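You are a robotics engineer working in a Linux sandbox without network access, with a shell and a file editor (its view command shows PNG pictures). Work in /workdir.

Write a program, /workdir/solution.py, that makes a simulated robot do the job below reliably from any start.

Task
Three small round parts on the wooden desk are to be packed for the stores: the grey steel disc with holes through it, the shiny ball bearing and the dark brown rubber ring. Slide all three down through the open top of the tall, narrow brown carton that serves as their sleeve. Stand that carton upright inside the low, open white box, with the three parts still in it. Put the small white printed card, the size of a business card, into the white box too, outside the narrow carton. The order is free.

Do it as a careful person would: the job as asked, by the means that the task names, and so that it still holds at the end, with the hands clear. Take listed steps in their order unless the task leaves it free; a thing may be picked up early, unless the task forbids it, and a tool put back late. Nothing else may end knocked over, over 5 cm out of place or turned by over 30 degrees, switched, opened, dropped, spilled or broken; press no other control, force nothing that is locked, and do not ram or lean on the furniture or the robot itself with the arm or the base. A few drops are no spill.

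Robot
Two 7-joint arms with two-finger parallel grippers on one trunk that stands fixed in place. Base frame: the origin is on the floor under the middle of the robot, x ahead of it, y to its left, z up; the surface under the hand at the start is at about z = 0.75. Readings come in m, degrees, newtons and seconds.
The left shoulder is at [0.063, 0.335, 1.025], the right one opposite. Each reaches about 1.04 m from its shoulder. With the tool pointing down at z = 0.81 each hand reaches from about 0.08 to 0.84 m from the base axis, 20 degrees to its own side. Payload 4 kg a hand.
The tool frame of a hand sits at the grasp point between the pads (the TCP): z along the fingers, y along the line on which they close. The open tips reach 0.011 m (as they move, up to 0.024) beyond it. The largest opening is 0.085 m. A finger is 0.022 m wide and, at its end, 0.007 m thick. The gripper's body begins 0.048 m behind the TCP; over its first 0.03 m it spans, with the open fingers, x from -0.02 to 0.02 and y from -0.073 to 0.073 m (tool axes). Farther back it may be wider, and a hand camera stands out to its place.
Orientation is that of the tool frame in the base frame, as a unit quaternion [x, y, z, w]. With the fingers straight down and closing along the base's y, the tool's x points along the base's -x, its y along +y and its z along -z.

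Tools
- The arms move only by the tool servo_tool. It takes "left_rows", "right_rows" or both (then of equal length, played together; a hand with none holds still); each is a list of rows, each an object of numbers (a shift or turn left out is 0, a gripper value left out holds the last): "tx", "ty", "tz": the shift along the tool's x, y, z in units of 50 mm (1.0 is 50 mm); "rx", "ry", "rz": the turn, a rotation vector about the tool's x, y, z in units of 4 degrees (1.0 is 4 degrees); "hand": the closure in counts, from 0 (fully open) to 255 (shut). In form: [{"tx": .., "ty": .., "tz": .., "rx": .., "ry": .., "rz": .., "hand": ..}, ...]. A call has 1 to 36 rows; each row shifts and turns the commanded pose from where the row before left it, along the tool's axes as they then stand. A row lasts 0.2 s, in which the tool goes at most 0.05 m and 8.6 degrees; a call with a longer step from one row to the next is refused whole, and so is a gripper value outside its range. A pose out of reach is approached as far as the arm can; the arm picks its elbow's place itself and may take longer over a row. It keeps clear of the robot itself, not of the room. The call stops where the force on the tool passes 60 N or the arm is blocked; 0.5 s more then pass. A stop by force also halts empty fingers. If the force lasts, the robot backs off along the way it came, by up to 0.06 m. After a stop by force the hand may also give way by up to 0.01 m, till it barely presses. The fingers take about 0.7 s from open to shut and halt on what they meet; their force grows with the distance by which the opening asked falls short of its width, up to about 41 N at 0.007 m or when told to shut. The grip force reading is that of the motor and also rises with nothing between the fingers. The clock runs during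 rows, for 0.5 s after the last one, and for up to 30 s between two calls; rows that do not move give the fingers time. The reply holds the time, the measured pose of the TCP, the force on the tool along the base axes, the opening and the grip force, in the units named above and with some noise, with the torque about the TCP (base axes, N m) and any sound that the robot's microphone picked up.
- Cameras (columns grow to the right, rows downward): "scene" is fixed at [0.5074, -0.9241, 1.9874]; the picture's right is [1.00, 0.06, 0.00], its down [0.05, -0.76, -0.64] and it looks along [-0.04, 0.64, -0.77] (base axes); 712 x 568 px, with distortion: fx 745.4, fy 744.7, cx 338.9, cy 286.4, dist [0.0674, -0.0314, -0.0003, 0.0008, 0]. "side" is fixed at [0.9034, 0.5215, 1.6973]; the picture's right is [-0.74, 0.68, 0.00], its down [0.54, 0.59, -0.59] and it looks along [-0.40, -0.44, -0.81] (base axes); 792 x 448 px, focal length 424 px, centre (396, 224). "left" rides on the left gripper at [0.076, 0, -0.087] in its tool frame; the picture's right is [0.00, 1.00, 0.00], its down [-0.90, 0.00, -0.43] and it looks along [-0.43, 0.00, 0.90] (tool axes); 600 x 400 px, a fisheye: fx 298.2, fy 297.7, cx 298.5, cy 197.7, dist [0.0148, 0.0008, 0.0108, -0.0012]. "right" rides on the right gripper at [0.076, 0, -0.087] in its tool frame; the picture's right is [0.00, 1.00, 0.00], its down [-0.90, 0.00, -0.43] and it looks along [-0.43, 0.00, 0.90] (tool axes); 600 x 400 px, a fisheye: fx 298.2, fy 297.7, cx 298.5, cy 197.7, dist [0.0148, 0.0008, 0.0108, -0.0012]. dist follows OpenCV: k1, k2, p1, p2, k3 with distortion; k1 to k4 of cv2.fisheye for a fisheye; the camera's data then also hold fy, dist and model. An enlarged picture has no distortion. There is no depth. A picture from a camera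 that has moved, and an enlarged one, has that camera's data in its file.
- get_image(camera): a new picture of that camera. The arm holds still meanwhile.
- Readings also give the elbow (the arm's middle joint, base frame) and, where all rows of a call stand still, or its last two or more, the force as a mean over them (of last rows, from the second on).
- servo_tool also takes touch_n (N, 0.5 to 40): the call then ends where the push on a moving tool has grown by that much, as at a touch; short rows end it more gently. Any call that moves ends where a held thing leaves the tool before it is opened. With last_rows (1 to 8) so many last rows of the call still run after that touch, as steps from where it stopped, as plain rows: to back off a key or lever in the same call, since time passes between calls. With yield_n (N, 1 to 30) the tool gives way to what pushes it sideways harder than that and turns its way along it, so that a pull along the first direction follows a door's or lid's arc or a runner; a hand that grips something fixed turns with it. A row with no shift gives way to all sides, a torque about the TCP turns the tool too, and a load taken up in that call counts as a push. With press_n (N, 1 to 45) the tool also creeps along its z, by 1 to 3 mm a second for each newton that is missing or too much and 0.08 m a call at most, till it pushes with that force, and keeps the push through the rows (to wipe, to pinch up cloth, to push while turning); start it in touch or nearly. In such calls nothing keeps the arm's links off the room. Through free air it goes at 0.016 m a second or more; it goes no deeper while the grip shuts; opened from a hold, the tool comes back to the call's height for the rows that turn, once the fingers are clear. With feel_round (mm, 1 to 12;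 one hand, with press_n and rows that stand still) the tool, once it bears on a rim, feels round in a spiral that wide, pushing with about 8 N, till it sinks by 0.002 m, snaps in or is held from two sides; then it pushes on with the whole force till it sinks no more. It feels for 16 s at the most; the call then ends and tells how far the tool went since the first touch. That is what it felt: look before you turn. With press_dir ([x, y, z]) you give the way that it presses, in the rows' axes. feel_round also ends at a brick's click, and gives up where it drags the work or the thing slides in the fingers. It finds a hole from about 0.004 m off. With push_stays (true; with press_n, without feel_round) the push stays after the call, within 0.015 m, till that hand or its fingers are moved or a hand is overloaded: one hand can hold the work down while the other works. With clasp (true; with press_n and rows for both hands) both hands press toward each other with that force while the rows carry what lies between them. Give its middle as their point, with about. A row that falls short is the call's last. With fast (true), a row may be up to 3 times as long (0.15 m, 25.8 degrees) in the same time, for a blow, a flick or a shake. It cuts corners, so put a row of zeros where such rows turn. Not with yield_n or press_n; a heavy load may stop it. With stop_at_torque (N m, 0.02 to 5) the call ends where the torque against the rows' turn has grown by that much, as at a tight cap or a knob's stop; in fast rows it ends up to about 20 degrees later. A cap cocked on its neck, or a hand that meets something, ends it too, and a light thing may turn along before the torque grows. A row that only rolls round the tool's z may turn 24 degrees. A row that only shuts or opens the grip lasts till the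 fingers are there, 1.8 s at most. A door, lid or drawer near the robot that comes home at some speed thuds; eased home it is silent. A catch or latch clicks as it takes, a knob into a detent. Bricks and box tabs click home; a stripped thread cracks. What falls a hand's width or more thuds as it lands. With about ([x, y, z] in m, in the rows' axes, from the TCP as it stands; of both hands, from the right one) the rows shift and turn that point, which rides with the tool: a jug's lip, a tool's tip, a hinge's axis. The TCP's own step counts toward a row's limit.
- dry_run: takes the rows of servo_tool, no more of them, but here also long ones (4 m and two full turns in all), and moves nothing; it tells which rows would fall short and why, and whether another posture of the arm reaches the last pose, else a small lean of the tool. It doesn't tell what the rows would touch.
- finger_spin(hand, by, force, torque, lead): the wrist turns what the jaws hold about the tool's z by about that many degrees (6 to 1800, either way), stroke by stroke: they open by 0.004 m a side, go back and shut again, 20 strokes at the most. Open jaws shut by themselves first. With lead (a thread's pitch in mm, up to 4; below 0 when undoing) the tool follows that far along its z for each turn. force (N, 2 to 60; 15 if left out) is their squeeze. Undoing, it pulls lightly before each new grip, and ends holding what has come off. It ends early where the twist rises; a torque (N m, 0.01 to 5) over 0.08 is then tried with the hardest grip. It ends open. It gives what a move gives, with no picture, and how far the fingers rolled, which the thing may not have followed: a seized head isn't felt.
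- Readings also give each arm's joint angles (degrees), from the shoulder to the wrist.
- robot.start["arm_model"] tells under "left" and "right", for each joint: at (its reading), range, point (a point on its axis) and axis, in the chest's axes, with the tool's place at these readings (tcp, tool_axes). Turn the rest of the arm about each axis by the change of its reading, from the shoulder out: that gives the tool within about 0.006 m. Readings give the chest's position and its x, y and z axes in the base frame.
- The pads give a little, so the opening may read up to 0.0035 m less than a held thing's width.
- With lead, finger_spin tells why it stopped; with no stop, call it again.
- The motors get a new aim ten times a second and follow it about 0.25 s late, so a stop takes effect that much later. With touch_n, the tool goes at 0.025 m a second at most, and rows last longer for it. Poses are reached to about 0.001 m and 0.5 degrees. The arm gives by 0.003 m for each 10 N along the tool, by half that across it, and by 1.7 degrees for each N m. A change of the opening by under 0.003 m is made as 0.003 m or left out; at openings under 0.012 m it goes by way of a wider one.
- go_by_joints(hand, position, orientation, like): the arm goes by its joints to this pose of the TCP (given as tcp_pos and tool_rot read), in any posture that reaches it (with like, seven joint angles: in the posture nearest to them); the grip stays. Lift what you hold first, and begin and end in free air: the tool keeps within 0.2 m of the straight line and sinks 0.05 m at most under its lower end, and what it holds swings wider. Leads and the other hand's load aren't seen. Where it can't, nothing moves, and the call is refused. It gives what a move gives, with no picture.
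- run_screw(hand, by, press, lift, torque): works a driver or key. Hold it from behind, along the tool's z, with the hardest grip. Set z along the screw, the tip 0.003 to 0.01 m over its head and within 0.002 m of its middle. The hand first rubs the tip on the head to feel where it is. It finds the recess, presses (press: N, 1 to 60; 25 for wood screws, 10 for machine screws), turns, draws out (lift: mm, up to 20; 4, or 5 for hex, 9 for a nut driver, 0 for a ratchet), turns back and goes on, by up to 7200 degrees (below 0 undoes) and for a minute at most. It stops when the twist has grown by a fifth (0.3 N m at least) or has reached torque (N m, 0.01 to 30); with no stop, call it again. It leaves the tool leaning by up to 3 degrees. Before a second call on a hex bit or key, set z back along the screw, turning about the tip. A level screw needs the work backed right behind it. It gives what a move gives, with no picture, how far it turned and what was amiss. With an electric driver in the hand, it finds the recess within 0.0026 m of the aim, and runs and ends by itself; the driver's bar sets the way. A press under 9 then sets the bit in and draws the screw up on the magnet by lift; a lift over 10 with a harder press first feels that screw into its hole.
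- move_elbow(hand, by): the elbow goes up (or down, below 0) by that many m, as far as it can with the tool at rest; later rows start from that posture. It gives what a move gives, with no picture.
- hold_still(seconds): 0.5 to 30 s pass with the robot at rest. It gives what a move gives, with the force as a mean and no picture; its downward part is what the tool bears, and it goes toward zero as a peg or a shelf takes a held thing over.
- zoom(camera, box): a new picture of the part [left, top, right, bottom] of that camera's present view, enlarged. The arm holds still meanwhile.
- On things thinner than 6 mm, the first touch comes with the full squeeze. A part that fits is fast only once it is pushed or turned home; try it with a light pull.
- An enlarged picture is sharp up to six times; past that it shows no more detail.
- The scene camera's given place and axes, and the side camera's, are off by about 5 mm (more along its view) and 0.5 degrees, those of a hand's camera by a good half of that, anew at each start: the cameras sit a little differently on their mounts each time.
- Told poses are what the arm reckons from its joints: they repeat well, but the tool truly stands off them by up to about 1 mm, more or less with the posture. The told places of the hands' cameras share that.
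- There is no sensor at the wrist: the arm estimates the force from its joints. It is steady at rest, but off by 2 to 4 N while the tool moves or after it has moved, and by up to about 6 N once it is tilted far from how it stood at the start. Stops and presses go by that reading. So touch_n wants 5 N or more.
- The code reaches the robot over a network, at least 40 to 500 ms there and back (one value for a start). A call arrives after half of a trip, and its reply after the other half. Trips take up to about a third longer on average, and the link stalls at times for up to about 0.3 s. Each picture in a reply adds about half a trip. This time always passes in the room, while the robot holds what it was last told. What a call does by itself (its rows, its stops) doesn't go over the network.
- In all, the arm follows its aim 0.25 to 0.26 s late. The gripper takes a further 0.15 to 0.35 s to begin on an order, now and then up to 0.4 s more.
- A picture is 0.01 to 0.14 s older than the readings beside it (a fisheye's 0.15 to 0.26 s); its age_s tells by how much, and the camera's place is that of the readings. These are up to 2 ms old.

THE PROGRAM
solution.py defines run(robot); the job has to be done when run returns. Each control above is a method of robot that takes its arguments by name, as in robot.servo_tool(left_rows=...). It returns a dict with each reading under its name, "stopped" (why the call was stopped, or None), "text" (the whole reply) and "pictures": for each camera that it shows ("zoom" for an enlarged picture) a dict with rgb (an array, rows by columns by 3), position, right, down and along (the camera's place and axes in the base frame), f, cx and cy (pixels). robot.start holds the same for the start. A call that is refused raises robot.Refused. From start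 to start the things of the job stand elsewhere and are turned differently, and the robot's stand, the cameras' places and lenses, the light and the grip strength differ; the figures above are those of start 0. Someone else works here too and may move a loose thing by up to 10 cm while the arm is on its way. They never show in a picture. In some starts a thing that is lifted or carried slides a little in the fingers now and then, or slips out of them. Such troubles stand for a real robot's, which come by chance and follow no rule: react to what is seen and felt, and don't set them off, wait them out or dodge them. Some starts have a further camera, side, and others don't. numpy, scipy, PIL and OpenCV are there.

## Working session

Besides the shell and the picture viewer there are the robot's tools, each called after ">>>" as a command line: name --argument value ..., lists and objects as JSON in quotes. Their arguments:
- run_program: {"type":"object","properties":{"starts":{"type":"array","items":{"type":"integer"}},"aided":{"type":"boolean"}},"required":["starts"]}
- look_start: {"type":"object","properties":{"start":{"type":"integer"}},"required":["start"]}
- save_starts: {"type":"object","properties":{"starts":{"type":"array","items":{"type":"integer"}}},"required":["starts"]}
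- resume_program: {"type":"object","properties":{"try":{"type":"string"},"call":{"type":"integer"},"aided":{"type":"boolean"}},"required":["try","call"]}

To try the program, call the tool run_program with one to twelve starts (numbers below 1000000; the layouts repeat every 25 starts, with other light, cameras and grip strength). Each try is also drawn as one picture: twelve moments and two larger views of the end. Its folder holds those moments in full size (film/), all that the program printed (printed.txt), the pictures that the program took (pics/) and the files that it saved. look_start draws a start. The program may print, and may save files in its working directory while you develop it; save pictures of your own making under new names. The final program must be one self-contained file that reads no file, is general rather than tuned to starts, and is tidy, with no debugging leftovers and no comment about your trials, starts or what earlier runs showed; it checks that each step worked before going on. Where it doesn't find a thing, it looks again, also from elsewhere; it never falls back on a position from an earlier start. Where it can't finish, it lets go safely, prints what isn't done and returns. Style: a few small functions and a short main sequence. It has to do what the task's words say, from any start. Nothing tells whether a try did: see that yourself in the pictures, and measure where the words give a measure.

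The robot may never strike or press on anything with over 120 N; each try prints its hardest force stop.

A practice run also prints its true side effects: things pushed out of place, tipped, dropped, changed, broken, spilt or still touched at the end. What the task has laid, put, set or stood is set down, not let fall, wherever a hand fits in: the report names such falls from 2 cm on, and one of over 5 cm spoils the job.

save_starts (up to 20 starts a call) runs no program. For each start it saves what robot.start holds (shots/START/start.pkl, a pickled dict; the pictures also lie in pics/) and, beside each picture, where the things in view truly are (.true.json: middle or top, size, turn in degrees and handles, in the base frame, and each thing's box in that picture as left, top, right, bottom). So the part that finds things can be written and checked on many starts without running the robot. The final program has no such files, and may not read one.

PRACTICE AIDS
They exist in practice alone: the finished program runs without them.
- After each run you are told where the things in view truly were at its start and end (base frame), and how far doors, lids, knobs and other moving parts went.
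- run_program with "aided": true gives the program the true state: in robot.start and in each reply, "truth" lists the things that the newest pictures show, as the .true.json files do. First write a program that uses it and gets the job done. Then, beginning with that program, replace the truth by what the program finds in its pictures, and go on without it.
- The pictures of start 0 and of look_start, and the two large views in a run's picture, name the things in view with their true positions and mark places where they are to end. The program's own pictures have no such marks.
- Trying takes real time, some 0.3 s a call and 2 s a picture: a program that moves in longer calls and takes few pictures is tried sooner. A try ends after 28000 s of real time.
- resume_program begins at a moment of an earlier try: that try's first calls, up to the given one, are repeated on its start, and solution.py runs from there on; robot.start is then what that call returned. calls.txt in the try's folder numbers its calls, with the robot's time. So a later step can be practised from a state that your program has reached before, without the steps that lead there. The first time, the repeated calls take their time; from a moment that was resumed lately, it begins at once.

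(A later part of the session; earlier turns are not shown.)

```bash
cd /workdir; cat src/a_head.py src/b_vision.py
```

```text
"""Pack three round parts into a narrow carton, stand it in a white box, and add a card."""
from contextlib import suppress
from dataclasses import dataclass, replace
from itertools import product

import cv2
import numpy as np
from scipy import ndimage
from scipy.spatial.transform import Rotation

DESK = 0.75                             # height of the desk top
CARTON = np.array([0.05, 0.07, 0.17])   # outer sizes, m
BOX = np.array([0.12, 0.16, 0.07])
CARD = np.array([0.055, 0.085, 0.001])
WALL = 0.004                            # thickness of the cardboard
UP = np.array([0.0, 0.0, 1.0])


class Setback(Exception):
    """A step did not work out: look again and repeat it."""


# ---------------------------------------------------------------- geometry

def turn(axis, degrees):
    return Rotation.from_euler(axis, degrees, degrees=True).as_matrix()


def pointing_down(yaw, pitch=0.0, roll=0.0):
    """Tool orientation with the camera's side toward `yaw`; a pitch below 0 lifts that side."""
    return Rotation.from_euler("ZYX", [yaw, pitch, roll + 180], degrees=True).as_matrix()


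def wrap(angle, period=360):
    return (angle + period / 2) % period - period / 2


def apart(a, b):
    """Level distance between two points or spots."""
    return np.hypot(a[0] - b[0], a[1] - b[1])


def to_room(spot, local):
    """Points given in the frame of a spot (x, y, yaw) on the desk, in the base frame."""
    return np.asarray(local) @ turn("z", spot[2]).T + [spot[0], spot[1], DESK]


def to_local(spot, points):
    return (np.asarray(points) - [spot[0], spot[1], DESK]) @ turn("z", spot[2])


def between(start, end, step, swing):
    """Poses on the straight way from one pose to another, without the first."""
    spin = Rotation.from_matrix(start[1].T @ end[1]).as_rotvec()
    count = int(0.99 + max(np.linalg.norm(end[0] - start[0]) / step,
                           np.degrees(np.linalg.norm(spin)) / swing))
    shares = np.linspace(0, 1, count + 1)[:, None]
    return list(zip(start[0] + shares * (end[0] - start[0]),
                    start[1] @ Rotation.from_rotvec(shares * spin).as_matrix()))[1:]


def through(poses):
    """The poses, with enough others between them to judge the way."""
    return poses[:1] + [pose for a, b in zip(poses, poses[1:]) for pose in between(a, b, 0.04, 20)]


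def above(pose, height):
    return pose[0] + height * UP, pose[1]


def behind(pose, distance):
    """The pose drawn back along its fingers."""
    return pose[0] - distance * pose[1][:, 2], pose[1]


def at_height(pose, height):
    return above(pose, height - pose[0][2])


def tip_reach(width):
    """How far the fingertips stand beyond the TCP at this opening."""
    return np.sqrt(0.05715 ** 2 - (width / 2 - 0.0055) ** 2) - 0.0326


def tip_drop(rotation, width):
    """How far the lowest corner of the pads lies under the TCP."""
    return 0.011 * abs(rotation[2, 0]) - tip_reach(width) * rotation[2, 2]


def hand_balls(width):
    """Fingers, body and camera of a hand as balls (x, y, z, radius) in the tool frame."""
    y, tip = width / 2, tip_reach(width)
    half = [(0.007, y + 0.0035, tip - 0.004, 0.005), (-0.007, y + 0.0035, tip - 0.004, 0.005),
            (0.006, y + 0.005, tip - 0.014, 0.007), (-0.006, y + 0.005, tip - 0.014, 0.007),
            (0, y + 0.007, tip - 0.027, 0.012), (0, y + 0.012, tip - 0.046, 0.018),
            (0, y / 2 + 0.036, tip / 2 - 0.054, 0.018), (0, y / 6 + 0.049, -0.062, 0.018),
            (0, 0.035, -0.08, 0.025), (0.06, 0.025, -0.15, 0.025)]
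    middle = [(0, 0, -0.076, 0.028), (0.082, 0, -0.1, 0.026), (0.05, 0, -0.115, 0.022),
              (-0.04, 0, -0.1, 0.026)] + [(0, 0, -z, 0.048) for z in np.arange(0.11, 0.32, 0.04)]
    return np.array(half + [(a, -b, c, r) for a, b, c, r in half] + middle)


def placed(balls, pose):
    """Balls of the tool frame, in the base frame."""
    return np.c_[balls[:, :3] @ pose[1].T + pose[0], balls[:, 3]]


# ---------------------------------------------------------------- seeing

LIGHT, YELLOW, RED = np.array([1, 1, 1]) / 3, np.array([0, 1, -1]), np.array([1, -1, 0])
BLUE, BROWN, WOODEN = np.array([0, 0, 1]), RED + YELLOW, np.array([3, -1, -1]) / 2
SURE, PLAIN = 0.42, 0.55                # likeness from which a thing counts as seen, and beyond doubt
CELL = 0.002
AREA = np.stack(np.meshgrid(np.arange(0.1, 1.1, CELL), np.arange(-0.8, 0.8, CELL), [0],
                            indexing="ij"), -1)[:, :, 0]


class View:
    """A hand camera's picture, which tells the log colour seen at points of the room."""

    def __init__(self, picture, shift=0.0, hidden=()):
        self.picture = picture
        self.eye = np.asarray(picture["position"]) + shift
        self.axes = np.array([picture["right"], picture["down"], picture["along"]])
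        self.colour = np.log(picture["rgb"].astype(np.float32) + 15)
        blind = np.ones(self.colour.shape[:2], np.uint8)
        cv2.circle(blind, (int(picture["cx"]), int(picture["cy"])), int(1.08 * picture["f"]), 0, -1)
        for *centre, radius in hidden:
            size = picture["f"] * radius / np.linalg.norm(centre - self.eye)
            cv2.circle(blind, self.pixels(centre).astype(int).tolist(), int(size + 3), 1, -1)
        self.colour[blind > 0] = np.nan

    def pixels(self, points):
        lens = self.picture
        x, y, z = np.moveaxis((points - self.eye) @ self.axes.T, -1, 0)
        off_axis = np.hypot(x, y) + 1e-9
        angle = np.arctan2(off_axis, z)
        scale = angle * np.polyval([*lens["dist"][::-1], 1], np.minimum(angle, 1.5) ** 2) / off_axis
        return np.stack([lens["cx"] + lens["f"] * scale * x,
                         lens["cy"] + lens["fy"] * scale * y], -1) - 0.5

    def at(self, points):
        """Colours at an array of points; NaN where they aren't in sight."""
        where = self.pixels(points).astype(np.float32).reshape(len(points), -1, 2)
        return cv2.remap(self.colour, where, None, cv2.INTER_LINEAR,
                         borderValue=(np.nan,) * 3).reshape(points.shape)


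@dataclass
class Outline:
    """An edge of a thing, in pieces, across which a tone (None: any) falls by about `step`."""
    points: np.ndarray      # piece, point, xyz in the thing's frame
    normals: np.ndarray
    tone: np.ndarray = None
    step: float = 0.35
    reach: tuple = (0.002, 0.002)   # how far the tone is compared on the high and the low side
    yaws: range = range(1)
    least: int = 5          # so many pieces have to be in sight

    def probes(self):
        """Points just on the high side and just on the low side of the edge."""
        offsets = np.outer([-self.reach[0], self.reach[1]], [0.3, 0.65, 1])
        return self.points + offsets[:, :, None, None, None] * self.normals

    def raised(self, height):
        return replace(self, points=self.points + height * UP)


def pieces(corners):
    """Points and outward normals along a level, anticlockwise polyline."""
    start, end = np.array(corners[:-1], float), np.array(corners[1:], float)
    points = start[:, None] + np.linspace(0.1, 0.9, 6)[:, None] * (end - start)[:, None]
    normals = np.cross(end - start, UP) / np.linalg.norm(end - start, axis=1, keepdims=True)
    return points, np.broadcast_to(normals[:, None], points.shape)


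def rectangle(size, inward=False):
    corners = np.array([(1, 0, 2), (1, 1, 2), (0, 1, 2), (-1, 1, 2), (-1, 0, 2), (-1, -1, 2),
                        (0, -1, 2), (1, -1, 2), (1, 0, 2)]) * size / 2
    return pieces(corners[::-1] if inward else corners)


def circles(*sizes):
    """Circles as (radius, height of the +x half, of the other half); a radius below 0 faces in."""
    angle = np.radians(np.arange(0, 360, 7.5)).reshape(8, 6)
    normals = np.stack([np.cos(angle), np.sin(angle), 0 * angle], -1)
    points = [radius * normals + np.where(normals[..., :1] > 0, near, far) * UP
              for radius, near, far in sizes]
    return np.concatenate(points), np.concatenate([normals] * len(sizes))


HOLLOW = np.array([2 * WALL, 2 * WALL, 0])
OUTLINES = {
    "carton": Outline(*rectangle(CARTON - HOLLOW, True), LIGHT, 0.5, (0.003, 0.005), range(0, 180, 6)),
    "broad side": Outline(*rectangle(CARTON[[2, 1, 0]]), LIGHT, 0.15, (0.004, 0.004), range(0, 180, 3)),
    "narrow side": Outline(*rectangle(CARTON[[2, 0, 1]]), LIGHT, 0.15, (0.004, 0.004), range(0, 180, 3)),
    "box": Outline(*rectangle(BOX - HOLLOW, True), LIGHT + 0.6 * BROWN, 0.17, (0.003, 0.004), range(0, 180, 3)),
    "card": Outline(*rectangle(CARD), BLUE, 0.6, (0.004, 0.004), range(0, 180, 6)),
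    "part": Outline(*circles((0.0205, 0.009, 0.009)), -YELLOW, 0.2, (0.006, 0.009)),
    "ring on edge": Outline(*rectangle([0.036, 0.012, 0.024]), RED - YELLOW, 0.15, (0.005, 0.01),
                            range(0, 180, 15)),
    "wide hole": Outline(*circles((0.012, 0.009, 0.009)), BROWN, 0.2, (0.005, 0.006)),
    "bearing": Outline(*circles((-0.0168, 0.012, 0.012), (0.0103, 0.012, 0.012)), LIGHT, 0.2),
    "ring": Outline(*circles((0.0215, 0, 0.009), (0.0138, 0.009, 0)), None, 0.42),
    "disc": Outline(*circles((0.019, 0.014, 0.014)), None, 0.42),
    "edge": Outline(*np.delete(pieces([(x, 0, 0) for x in np.arange(0.003, 0.21, 0.012)]), range(3, 11), 1)),
    "corner": Outline(*pieces([(0, y, 0) for y in (-0.6, -0.45, -0.3, -0.15)]
                              + [(x, 0, 0) for x in (0, 0.06, 0.12, 0.18, 0.24)]),
                      -WOODEN, 0.25, (0.008, 0.008), range(-20, 21)),
}


def known_mean(values, axis, least=1):
    """Mean of the values that aren't NaN; NaN where fewer than `least` are known."""
    count = np.isfinite(values).sum(axis)
    return np.where(count >= least, np.nansum(values, axis) / np.maximum(count, 1), np.nan)


def likeness(outline, views, spots):
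    """For each spot, how well the views show the outline there: about 0 to 1."""
    probes = outline.probes()
    turned = np.einsum("sij,...j->s...i", turn("z", spots[:, 2:]), probes)
    points = turned + (spots * [1, 1, 0] + DESK * UP)[:, None, None, None, None]
    scores = []
    for view in views:
        colour = view.at(points)
        change = (colour[:, 0] - colour[:, 1]).mean(1)
        tone = outline.tone
        if tone is None:
            tone = known_mean(change, 2)[:, :, None]
            tone /= np.linalg.norm(tone, axis=-1, keepdims=True) + 1e-9
        piece = known_mean(np.tanh((change * tone).sum(-1) / outline.step), 2, 3)
        mean = known_mean(piece, 1, outline.least)
        scores.append(mean - 0.7 * known_mean(np.abs(piece - mean[:, None]), 1))
    ranked = np.sort(np.nan_to_num(scores, nan=0.0), 0)
    return ranked[-min(len(views), 3):].mean(0)


def climb(score, start, span, rounds=5):
    """The best value near `start` and its score, on ever finer grids."""
    best = np.array(start, float)
    grid = np.array(list(product(*[np.linspace(-s, s, 5) if s else [0] for s in span])))
    for level in range(rounds):
        tried = best + grid / 2 ** level
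        scores = score(tried)
        best = tried[np.argmax(scores)]
    return best, scores.max()


def candidates(outline, views, region, count):
    """Rough spots in a region of AREA where the views, laid over each other, show the outline."""
    rows, columns = ndimage.find_objects(ndimage.maximum_filter(region, 121).astype(int))[0]
    plane = AREA[rows, columns] + (DESK + outline.points[..., 2].mean()) * UP
    layers = []
    for view in views:
        tone = view.at(plane) @ outline.tone
        around = cv2.blur(np.nan_to_num(tone), (31, 31)) / (cv2.blur(1.0 * np.isfinite(tone), (31, 31)) + 1e-9)
        layers.append(np.tanh((tone - around) / outline.step / 2))
    fused = np.nan_to_num(known_mean(np.array(layers), 0)).astype(np.float32)
    responses = []
    for yaw in outline.yaws:
        cells = np.round(outline.probes() @ turn("z", yaw).T / CELL).astype(int)[..., :2]
        half = np.abs(cells).max() + 3
        kernel = np.zeros((2 * half + 1,) * 2, np.float32)
        for side, sign in zip(cells + half, (1, -1)):
            np.add.at(kernel, (side[..., 0], side[..., 1]), sign)
        responses.append(cv2.filter2D(fused, -1, cv2.GaussianBlur(kernel, (0, 0), 0.7)))
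    best, which = np.max(responses, 0), np.argmax(responses, 0)
    peaks = np.argwhere((best == ndimage.maximum_filter(best, 11)) & region[rows, columns])
    peaks = sorted(map(tuple, peaks), key=lambda peak: -best[peak])[:count]
    return [(*plane[peak][:2], outline.yaws[which[peak]]) for peak in peaks]


def refine(outline, views, rough, span=0.003):
    """The spot near a rough one where the outline fits best, and its likeness."""
    swing = outline.yaws.step * 0.6 if len(outline.yaws) > 1 else 0
    return climb(lambda spots: likeness(outline, views, spots), rough, (span, span, swing))


def find(outline, views, region, count=12):
    """The spots in a region that show the outline, the best first."""
    fits = [refine(outline, views, rough) for rough in candidates(outline, views, region, count)]
    spots = []
    for spot, score in sorted(fits, key=lambda fit: -fit[1]):
        if score > SURE and all(apart(spot, other) > 0.03 for other in spots):
            spots.append(spot)
    return spots


def around(spot, radius):
    """The region of AREA within a radius of a spot."""
    return np.linalg.norm(AREA[..., :2] - spot[:2], axis=-1) < radius


def confirm(name, view, expected, radius=0.016, rise=0.0):
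    """The exact spot of a thing that should be within a radius of an expected one."""
    spots = find(OUTLINES[name].raised(rise), [view], around(expected, radius), 3)
    twist = wrap(spots[0][2] - expected[2], 180) if spots else np.inf
    if abs(twist) > 800 * radius:
        raise Setback(f"the {name} is not where it was expected")
    return np.array([*spots[0][:2], expected[2] + twist])


def comb(outline, view, rough, spans):
    """The best fit of a sharp outline within spans of x, y and yaw, and its likeness."""
    def score(spots):
        return likeness(outline, [view], spots)

    tried = rough + np.array(list(product(*[np.linspace(-s, s, 27) if s else [0] for s in spans])))
    return climb(score, tried[np.argmax(score(tried))], np.divide(spans, 13), 3)


def confirm_part(view, expected):
    """The exact spot of the round part near an expected one, or None."""
    toward = view.eye - expected
    rough = np.array([*expected[:2], np.degrees(np.arctan2(toward[1], toward[0]))])
    for name in ("bearing", "ring", "disc"):
        spot, score = comb(OUTLINES[name], view, rough, (0.014, 0.014, 0))
        if score > SURE:
            return spot
    return None


def find_fallen(views, region):
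    """The spot and height of the lying carton, or None. Yellow tape marks the half with the mouth."""
    fits = []
    for name, height in zip(("broad side", "narrow side"), CARTON):
        for spot in find(OUTLINES[name], views, region):
            halves = to_room(spot, [(0.05, 0, height), (-0.05, 0, height)])
            tape = known_mean(np.array([view.at(halves) @ YELLOW @ [1, -1] for view in views]), 0)
            if abs(tape) > 0.12:
                score = likeness(OUTLINES[name], views, spot[None])[0]
                fits.append((score, spot + 180 * (tape < 0) * UP, height))
    return max(fits, key=lambda fit: fit[0])[1:] if fits else None


def card_in_box(view, box):
    """The rough spot where the card, flat or leaning, shows pale against the box's inside; or None."""
    shares = np.linspace(-0.5, 0.5, 40)
    mouth = to_room(box, np.array(list(product(shares, shares, [1]))) * (BOX - 2 * HOLLOW))
    blue, brown = (view.at(mouth) @ np.c_[BLUE, BROWN]).T
    lit = blue > max(np.nanpercentile(blue, 30), np.log(55))
    pale = lit & (brown < np.median(brown[lit]) - 0.19)
    if pale.mean() < 0.05:
        return None
    ray = mouth[pale].mean(0) - view.eye
    middle = to_local(box, view.eye + ray * (DESK + CARD[0] / 2 - view.eye[2]) / ray[2])
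    return np.array([*to_room(box, np.clip(middle, 0.025 - BOX / 2, BOX / 2 - 0.025))[:2], box[2]])


def bare_wood(views):
    """The region of AREA where the views show the bare desk top."""
    plane = AREA + DESK * UP
    ahead = (np.abs(plane[..., 0] - 0.62) < 0.12) & (np.abs(plane[..., 1]) < 0.35)
    votes = []
    for view in views:
        hue = cv2.GaussianBlur(view.at(plane) @ np.c_[RED, YELLOW], (5, 5), 1)
        off = np.linalg.norm((hue - np.nanmedian(hue[ahead], 0)) / [0.1, 0.17], axis=-1)
        votes.append(np.where(np.isfinite(off), off < 1, np.nan))
    wood = ndimage.binary_opening(known_mean(np.array(votes), 0) > 0.3, iterations=2)
    labels, _ = ndimage.label(wood)
    return labels == np.bincount(labels[ahead & wood]).argmax()


def camera_shift(pictures, position, rotation, width):
    """Where the hand camera truly sits, in the tool frame, from the outline of the open pads."""
    y, tip = width / 2, tip_reach(width)
    edges = [((0.011, y + 0.001, tip), (0.011, y + 0.006, tip), (0, 0, 1)),
             ((0.009, y, tip), (-0.009, y, tip), (0, -1, 0)),
             ((-0.011, y, tip - 0.003), (-0.011, y, tip - 0.034), (0, -1, 0))]
    probes = np.array([[np.linspace(a, b, 10) + gap * np.array(out) for a, b, out in edges]
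                       for gap in (0.0004, 0.0009, 0.0015, -0.0004, -0.0009, -0.0015)])
    probes = np.concatenate([probes, probes * [1, -1, 1]], 1)
    warmth = np.mean([np.abs(picture["rgb"] @ [1, 0, -0.8]) for picture in pictures], 0)
    view = View(pictures[-1])

    def contrast(shifts):
        pixels = view.pixels((probes - shifts[:, None, None, None]) @ rotation.T + position)
        seen = ndimage.map_coordinates(warmth, np.moveaxis(pixels, -1, 0)[::-1], order=1)
        return (seen[:, :3] - seen[:, 3:]).mean((1, 2, 3))

    tried = np.array(list(product(np.arange(-0.009, 0.0091, 0.001), repeat=3)))
    return climb(contrast, tried[np.argmax(contrast(tried))], [0.001] * 3)[0] - [0.002, 0, 0]
```

```bash
cd /workdir; cat src/c_arm.py
```

```text
# ---------------------------------------------------------------- arms

TRAVEL = DESK + 0.37                    # height at which the hands go from place to place
OPEN = 0.0855
UPPER_ARM, FOREARM, HAND = 0.4208, 0.3143, 0.3095
SWIVELS = np.arange(-60, 61, 10)        # how far the elbow may swing to either side
CAMERA = np.array([0.076, 0, -0.087])   # the hand camera's place and axes in the tool frame
CAMERA_DOWN, CAMERA_ALONG = np.array([-0.9, 0, -0.43]), np.array([-0.43, 0, 0.9])


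def in_the_way(width, load=()):
    """Balls round what blocks a hand camera's view: the fingers and their load."""
    hand = hand_balls(width)
    return np.array([*hand[hand[:, 2] > -0.09], *load])


def peeks(pose, balls, name, spot):
    """Poses beside a given one from which the camera sees a thing's outline past the balls."""
    points = to_room(spot, OUTLINES[name].points.reshape(-1, 3))
    for heading in range(0, 360, 45):
        for distance in (0.06, 0.09, 0.12, 0.15):
            position = pose[0] + turn("z", spot[2] + heading) @ [distance, 0, 0]
            rays = (points - position) @ pose[1] - CAMERA
            rays /= np.linalg.norm(rays, axis=1, keepdims=True)
            miss = np.linalg.norm(np.cross(rays[:, None], balls[:, :3] - CAMERA), axis=-1) - balls[:, 3]
            framed = (np.abs(rays @ CAMERA_DOWN) < 0.55) & (rays @ CAMERA_ALONG > 0.6)
            if np.mean(framed & (miss.min(1) > 0.004)) > 0.75:
                yield position, pose[1]
                break


@dataclass
class Load:
    """A thing in a hand: a pose in which to set it down, and balls round it in the tool frame."""
    name: str
    rest: tuple
    balls: tuple = ()


class Arm:
    """One arm with its gripper and camera. A pose is (position, rotation matrix) of the tool."""

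    def __init__(self, robot, side):
        self.robot, self.side = robot, side
        self.sign = 1 if side == "left" else -1
        self.senses = [-self.sign, 1, self.sign, 1, self.sign, 1, self.sign]
        model = robot.start["arm_model"][side]
        self.limits = np.array(model["range"])
        self.shoulder = np.add(robot.start["chest position"], model["point"][1])
        self.shift = None       # correction of the camera's place
        self.parked = False
        self.load = None
        self.note(robot.start)

    def note(self, reply, aim=None):
        """Take over the readings; rows count from the last aim as long as that was reached."""
        self.pose = (np.array(reply[f"{self.side}_tcp_pos"]),
                     Rotation.from_quat(reply[f"{self.side}_tool_rot"]).as_matrix())
        self.joints = np.array(reply[f"{self.side}_joint angles"])
        self.width = reply[f"{self.side}_width"]
        self.squeeze = reply[f"{self.side}_finger_force"]
        reached = aim and not reply["stopped"] and np.linalg.norm(aim[0] - self.pose[0]) < 0.003
        self.aim = aim if reached else self.pose
        return reply

    def play(self, rows, aim, **options):
        self.parked = False
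        return self.note(self.robot.servo_tool(**{f"{self.side}_rows": rows}, **options), aim)

    def rows(self, poses):
        rows = []
        for (p0, r0), (p1, r1) in zip([self.aim] + poses, poses):
            row = np.r_[(p1 - p0) @ r0 / 0.05, Rotation.from_matrix(r0.T @ r1).as_rotvec(True) / 4]
            rows.append(dict(zip(("tx", "ty", "tz", "rx", "ry", "rz"), row.tolist())))
        return rows

    def steer(self, pose, step, swing, **options):
        """Go straight to a pose; returns why the way ended early, or None."""
        way = between(self.aim, pose, step, swing)
        for first in range(0, len(way), 36):
            poses = way[first:first + 36]
            stopped = self.play(self.rows(poses), poses[-1], **options)["stopped"]
            if stopped:
                return stopped
        return "it fell short" if np.linalg.norm(pose[0] - self.pose[0]) > 0.012 else None

    def move(self, pose, step=0.03, swing=6):
        stopped = self.steer(pose, step, swing)
        self.check_load()
        if stopped and "left the tool" in stopped:
            stopped = self.steer(pose, step, swing)
        if stopped:
            raise Setback(f"the {self.side} hand did not arrive: {stopped}")

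    def creep(self, pose):
        """Go slowly, and no farther than to a touch; returns the distance still left."""
        self.steer(pose, 0.004, 2, touch_n=7)
        return np.linalg.norm(pose[0] - self.pose[0])

    def swing(self, pose, joints, splits=2):
        """Rise, and go by the joints to a pose in free air; by halves if the way is too long."""
        self.rise()
        self.parked = False
        try:
            reply = self.robot.go_by_joints(
                hand=self.side, position=pose[0].tolist(), like=joints.tolist(),
                orientation=Rotation.from_matrix(pose[1]).as_quat().tolist())
        except self.robot.Refused:
            if not splits:
                raise
            half = (self.joints + joints) / 2
            self.swing(self.aloft(self.pose_at(half)), half, splits - 1)
            return self.swing(pose, joints, splits - 1)
        self.note(reply, pose)
        self.check_load()
        if reply["stopped"]:
            raise Setback(f"the {self.side} arm was stopped: {reply['stopped']}")

    def rise(self):
        if self.pose[0][2] < TRAVEL - 0.02:
            self.move(self.aloft(self.aim))

    def aloft(self, pose):
        """The pose at travel height over this one, drawn in as far as the arm's reach asks."""
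        position = np.array([*pose[0][:2], max(TRAVEL, pose[0][2])])
        wrist = position - HAND * pose[1][:, 2] - self.shoulder
        room = np.sqrt((0.95 * (UPPER_ARM + FOREARM)) ** 2 - wrist[2] ** 2)
        position[:2] -= wrist[:2] * max(0, 1 - room / np.linalg.norm(wrist[:2]))
        return position, pose[1]

    def grip(self, width):
        self.play([{"hand": float(np.clip(255 * (1 - width / OPEN), 0, 255))}], self.aim)

    def grip_gently(self, width):
        """Shut in small steps on a frail thing of about this width, till the fingers feel it."""
        for opening in np.arange(width + 0.007, width - 0.011, -0.0033):
            self.grip(opening)
            if self.squeeze > 4.5:
                return

    def release(self, width):
        self.check_load()
        self.load = None
        self.grip(width)

    def check_load(self):
        if self.load and not self.feels_something():
            name, self.load = self.load.name, None
            raise Setback(f"the {name} is not in the {self.side} hand")

    def feels_something(self):
        return self.width > 0.0004 and self.squeeze > 2

    def picture(self):
        self.play([{}], self.aim)
        return self.robot.get_image(camera=self.side)["pictures"][self.side], self.pose

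    def view(self, picture, pose):
        hidden = in_the_way(self.width, self.load.balls if self.load else ())
        return View(picture, pose[1] @ self.shift, placed(hidden, pose))

    def look(self):
        return self.view(*self.picture())

    def slack(self, joints):
        """For each posture, how far its joints stay from their stops and from a straight wrist."""
        slack = np.minimum(joints - self.limits[:, 0], self.limits[:, 1] - joints).min((0, 2))
        return np.minimum(slack, joints[..., 5].min(0) - 8)

    def can_follow(self, poses):
        """Whether the arm can go straight on through the poses from the posture that it has."""
        fan = self.postures(through([self.aim] + poses))
        if fan is None:
            return False
        akin = np.abs(fan[0][0] - self.joints)[:, 4:].max(1) < 25
        return bool(np.any(self.slack(fan[0])[akin] > 12))

    def pose_at(self, joints):
        angles = joints * self.senses
        upper = turn("ZYZ", angles[:3])
        lower = upper @ turn("y", angles[3])
        flange = lower @ turn("ZYZ", angles[4:])
        return self.shoulder + (UPPER_ARM * upper + FOREARM * lower + HAND * flange) @ UP, flange * [-1, -1, 1]

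    def postures(self, poses):
        """Joint angles [pose, swivel, joint] and elbows [pose, swivel]; None if out of reach."""
        reach = np.array([p - HAND * r[:, 2] for p, r in poses])[:, None] - self.shoulder
        length = np.linalg.norm(reach, axis=-1, keepdims=True)
        if length.max() > UPPER_ARM + FOREARM - 0.01 or length.min() < 0.26:
            return None
        along = reach / length
        aside = np.cross(UP, along) / np.linalg.norm(along[..., :2], axis=-1, keepdims=True)
        swivel = np.radians(SWIVELS)[:, None]
        out = np.cos(swivel) * np.cross(along, aside) + np.sin(swivel) * aside
        lift = np.arccos((UPPER_ARM ** 2 + length ** 2 - FOREARM ** 2) / (2 * UPPER_ARM * length))
        upper = np.cos(lift) * along + np.sin(lift) * out
        lower = (reach - UPPER_ARM * upper) / FOREARM
        hinge = np.cross(out, along)
        frames = [np.stack([np.cross(hinge, z), hinge, z], -1) for z in (upper, lower)]
        flange = np.array([r * [-1, -1, 1] for _, r in poses])[:, None]
        shoulder, wrist = twists(frames[0]), twists(np.swapaxes(frames[1], -1, -2) @ flange)
        leans_back = (upper * along)[..., :2].sum(-1) < 0
        shoulder[leans_back] = shoulder[leans_back] * [1, -1, 1] + [180, 0, 180]
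        bend = np.degrees(np.arccos((upper * lower).sum(-1, keepdims=True)))
        joints = wrap(np.concatenate([shoulder, bend, wrist], -1) * self.senses)
        return np.unwrap(joints, period=360, axis=0), self.shoulder + UPPER_ARM * upper


def twists(frames):
    """The z-y-z angles of rotation matrices."""
    return np.degrees(np.stack([np.arctan2(frames[..., 1, 2], frames[..., 0, 2]),
                                np.arccos(np.clip(frames[..., 2, 2], -1, 1)),
                                np.arctan2(frames[..., 2, 1], -frames[..., 2, 0])], -1))
```

```bash
cd /workdir; cat src/d_scene.py
```

```text
# ---------------------------------------------------------------- the desk, and ways over it

CLUTTER = 0.1                           # height allowed for whatever else lies on the desk
CHAIR = 0.26                            # and for a chair's back in front of it


@dataclass
class Plan:
    """Poses for one arm to pass through, and its joint angles aloft over the first of them."""
    arm: Arm
    poses: list
    joints: np.ndarray
    merit: float


def best(plans):
    return max(filter(None, plans), key=lambda plan: plan.merit, default=None)


class Desk:
    """What has been seen on the desk, and the two arms that work over it."""

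    def __init__(self, robot):
        self.arms = self.left, self.right = Arm(robot, "left"), Arm(robot, "right")
        self.corner = None      # the near left corner as a spot: its x runs along the left edge
        self.room = None        # for each cell of AREA, the distance to the other things
        self.spots, self.parts = {}, []
        self.rings = []         # those of the parts that show the desk through a wide hole
        self.on_edge = []       # the ring's spot, if it has rolled and stands on its edge
        self.mirages = []       # spots that seemed to hold a part, but did not
        self.awkward = []       # spots where the carton was in the way or out of reach
        self.fallen = None      # the carton's spot, with x toward its mouth, and its height, if it lies
        self.packed = 0         # parts let into the carton
        self.setbacks = self.surveys = 0
        self.chance = np.random.default_rng(0)

    def search(self):
        """Find all the things anew; look again from other places while one is missing."""
        for _ in range(3):
            self.survey()
            if self.fallen or self.on_edge or (len(self.spots) == 3 and self.packed + len(self.parts) >= 3):
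                return

    def survey(self):
        """Look over the whole desk with both hands."""
        views, offset = [], 0.03 * np.sin(2 * self.surveys)
        self.surveys += 1
        for arm in self.arms:
            self.park(arm)
        for arm in self.arms:
            rotation = pointing_down(0, -27)
            poses = [(np.array([x + offset, arm.sign * (y - 2 * offset), TRAVEL]), rotation)
                     for x, y in ((0.4, 0.38), (0.56, 0.3), (0.72, 0.12), (0.56, 0.04), (0.4, 0.1))]
            self.begin(self.plan(arm, poses), OPEN)
            shots = []
            for pose in poses:
                arm.move(pose, 0.045)
                shots.append(arm.picture())
            arm.shift = camera_shift([picture for picture, _ in shots], *arm.pose, arm.width)
            views += [arm.view(*shot) for shot in shots]
        self.read(views)
        if "box" in self.spots and "card" not in self.spots:
            self.peer_into_box()

    def peer_into_box(self):
        """Look for the card straight down into each end of the box."""
        for end in (-0.05, 0.05):
            view = self.look_at(to_room(self.spots["box"], [0, end, 0.1]), self.arms, lean=0)
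            spot = card_in_box(view, self.spots["box"])
            if spot is not None:
                self.spots["card"] = spot
                return

    def read(self, views):
        """Note the things of the job, and the room that the others leave."""
        wood = bare_wood(views)
        top = self.desk_top(views, wood)
        region = top & ndimage.binary_dilation(wood, iterations=40)
        found = {name: find(OUTLINES[name], views, region) for name in ("box", "carton", "card")}
        self.spots = {name: spots[0] for name, spots in found.items() if spots}
        self.fallen = None if found["carton"] else find_fallen(views, region)
        self.find_parts(views, top, wood)
        self.map_clutter(top & ~wood)

    def desk_top(self, views, wood):
        """The region of AREA that the desk covers."""
        if self.corner is None:
            corners = find(OUTLINES["corner"], views, ndimage.binary_dilation(wood, iterations=25), 40)
            if not corners:
                raise Setback("the desk's corner is not in sight")
            self.corner = corners[0]
        local = to_local(self.corner, AREA)
        return (local[..., 0] > 0) & (local[..., 1] < 0)

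    def find_parts(self, views, top, wood):
        """Note the loose parts; a faint likeness counts only while a part is missing."""
        def shows(name, spot):
            return likeness(OUTLINES[name], views, spot[None])[0]

        region = top & ndimage.binary_closing(wood | ~top, iterations=30)
        spots = [spot for spot in find(OUTLINES["part"], views, region)
                 if sum(apart(spot, mirage) < 0.01 for mirage in self.mirages) < 2]
        self.parts = [spot for rank, spot in enumerate(spots[:3])
                      if self.packed + rank < 3 or shows("part", spot) > PLAIN]
        self.rings = [part for part in self.parts if shows("wide hole", part) > SURE]
        self.on_edge = []
        if self.packed + len(self.parts) < 3 and not self.rings:
            spots = find(OUTLINES["ring on edge"], views, ndimage.uniform_filter(1.0 * wood, 35) > 0.75)
            self.on_edge = [spot for spot in spots[:1] if shows("ring on edge", spot) > PLAIN]

    def map_clutter(self, covered):
        clutter = ndimage.binary_opening(covered, iterations=9)
        clutter[clutter] = self.gaps(AREA[clutter] + DESK * UP) > 0.035
        for name, radius in (("box", BOX[1] / 2), ("card", CARD[1] * 0.7)):
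            if name in self.spots:
                clutter &= ~around(self.spots[name], radius)
        if self.fallen:
            clutter &= np.any(np.abs(to_local(self.fallen[0], AREA))[..., :2] > (0.12, 0.07), -1)
        self.room = CELL * ndimage.distance_transform_edt(~clutter)

    def in_box(self, name):
        """Whether the middle of the named thing was seen inside the white box."""
        if not {name, "box"} <= set(self.spots):
            return False
        middle = to_local(self.spots["box"], to_room(self.spots[name], [0, 0, 0]))
        return bool(np.all(np.abs(middle[:2]) < BOX[:2] / 2))

    def blocks(self, skip):
        """The known obstacles as (spot, middle, size)."""
        if self.corner is not None and "chair" not in skip:
            yield self.corner, (-0.1, -1.3, 0), (0.14, 2, 2 * CHAIR)
        if "carton" in self.spots and "carton" not in skip:
            yield self.spots["carton"], (0, 0, CARTON[2] / 2), CARTON
        if "box" in self.spots:
            for way in np.array([(1, 0, 0), (-1, 0, 0), (0, 1, 0), (0, -1, 0)]):
                yield self.spots["box"], (way * (BOX - WALL) + UP * BOX) / 2, np.where(way, WALL, BOX)
        for index, part in enumerate(self.parts):
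            if index not in skip:
                yield part, (0, 0, 0), (0.04, 0.04, 0.028)

    def gaps(self, points, skip=()):
        """Distance from each point to the nearest known obstacle."""
        gaps = np.full(points.shape[:-1], 1.0)
        for spot, middle, size in self.blocks(skip):
            out = np.abs(to_local(spot, points) - middle) - np.divide(size, 2)
            gaps = np.minimum(gaps, np.linalg.norm(np.maximum(out, 0), axis=-1))
        return gaps

    def clutter_gaps(self, points):
        """Distance from each point to whatever else lies on the desk."""
        if self.room is None:
            return np.ones(len(points))
        level = ndimage.map_coordinates(self.room, ((points - AREA[0, 0]) / CELL).T[:2],
                                        order=0, mode="nearest")
        return np.hypot(level, np.maximum(points[:, 2] - DESK - CLUTTER, 0))

    def bare_room(self, points):
        """How much bare desk lies round the place under each point, the loose things aside."""
        points = np.atleast_2d(points) * [1, 1, 0] + DESK * UP
        local = to_local(self.corner, points)
        off_box = np.abs(to_local(self.spots["box"], points)) - BOX / 2
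        return np.min([self.clutter_gaps(points), local[:, 0], -local[:, 1], off_box.max(1)], 0)

    def risk(self, pose):
        """The cost of holding a thing where it would not fall on bare desk."""
        return 12 * np.clip(0.07 - self.bare_room(pose[0])[0], 0, 0.1)

    def clearance(self, way, width, skip=()):
        """How near a hand comes, on its way, to the known obstacles and to the other things."""
        balls = np.concatenate([placed(hand_balls(width), pose) for pose in way])
        return ((self.gaps(balls[:, :3], skip) - balls[:, 3]).min(),
                (self.clutter_gaps(balls[:, :3]) - balls[:, 3]).min())

    def plan(self, arm, poses, width=OPEN, skip=(), cost=0.0, like=None):
        """A plan to come from aloft and pass through the poses; None where that isn't safe."""
        corners = [arm.aloft(poses[0])] + poses
        if arm.postures(corners) is None:
            return None
        way = through(corners)
        gap, loose = self.clearance(way, width, skip)
        fan = arm.postures(way) if gap > 0.006 else None
        if fan is None:
            return None
        joints, elbows = fan
        wrists = np.array([behind(pose, HAND)[0] for pose in way])[:, None]
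        links = np.array([elbows + share * (end - elbows) for end in (arm.shoulder, wrists)
                          for share in (0.1, 0.3, 0.5, 0.7)])
        slack = arm.slack(joints) * (self.gaps(links[:, ::2]).min((0, 1)) > 0.065)
        change = (joints[0] - arm.joints) / 500 if like is None else (joints[0] - like) / 200
        ease = np.where(slack > 7, np.minimum(slack, 25) / 25 - np.abs(SWIVELS) / 90
                        - np.abs(joints[0, :, 4]) / 400 - np.abs(change).max(1), -np.inf)
        if ease.max() == -np.inf:
            return None
        merit = ease.max() + 80 * min(gap, 0.025) + 100 * min(loose, 0.015) - cost
        variety = self.chance.uniform(0, min(0.3 * self.setbacks, 1))
        return Plan(arm, poses, joints[0, ease.argmax()], merit + variety)

    def park(self, arm):
        if not arm.parked:
            pose = np.array([0.35, arm.sign * 0.65, TRAVEL + 0.03]), pointing_down(arm.sign * 30, -10)
            arm.swing(pose, self.plan(arm, [pose]).joints)
            arm.parked = True

    def low_way(self, plan):
        """Poses that bring a loaded hand straight to a plan's start, as low as is safe; or none."""
        ends = plan.arm.aim, plan.poses[0]
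        for height in np.linspace(max(end[0][2] for end in ends), TRAVEL, 8):
            way = [at_height(end, height) for end in ends]
            if min(self.clearance(through(way), plan.arm.width)) > 0.045:
                return way if plan.arm.can_follow(way + plan.poses) else []
        return []

    def begin(self, plan, width=None, alone=True):
        """Clear the other arm away and go to the plan's first pose; returns the arm."""
        if plan is None:
            raise Setback("no safe way was found for the next move")
        arm = plan.arm
        if width and arm.load:
            raise Setback(f"the {arm.side} hand is not free")
        if alone:
            self.park(self.left if arm is self.right else self.right)
        way = self.low_way(plan) if arm.load else []
        if not way:
            arm.swing(arm.aloft(plan.poses[0]), plan.joints)
        if width:
            arm.grip(width)
        for pose in way + plan.poses[:1]:
            arm.move(pose)
        return arm

    def look_at(self, point, arms, aside=0.0, lean=0.15):
        """A close view from above and a little from the robot's side, where the desk doesn't glare."""
        def plans():
            for arm, yaw, pitch, height in product(arms, range(-90, 91, 30), (-28, -15), (0.24, 0.32, 0.4)):
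                rotation = pointing_down(yaw, pitch)
                eye = point + [-lean * height, aside, height]
                yield self.plan(arm, [(eye - rotation @ CAMERA, rotation)],
                                cost=abs(yaw) / 200 + pitch / 10 + 6 * height + arm.parked)

        return self.begin(best(plans()), OPEN).look()

    def update(self, name, view, **options):
        self.spots[name] = confirm(name, view, self.spots[name], **options)
```

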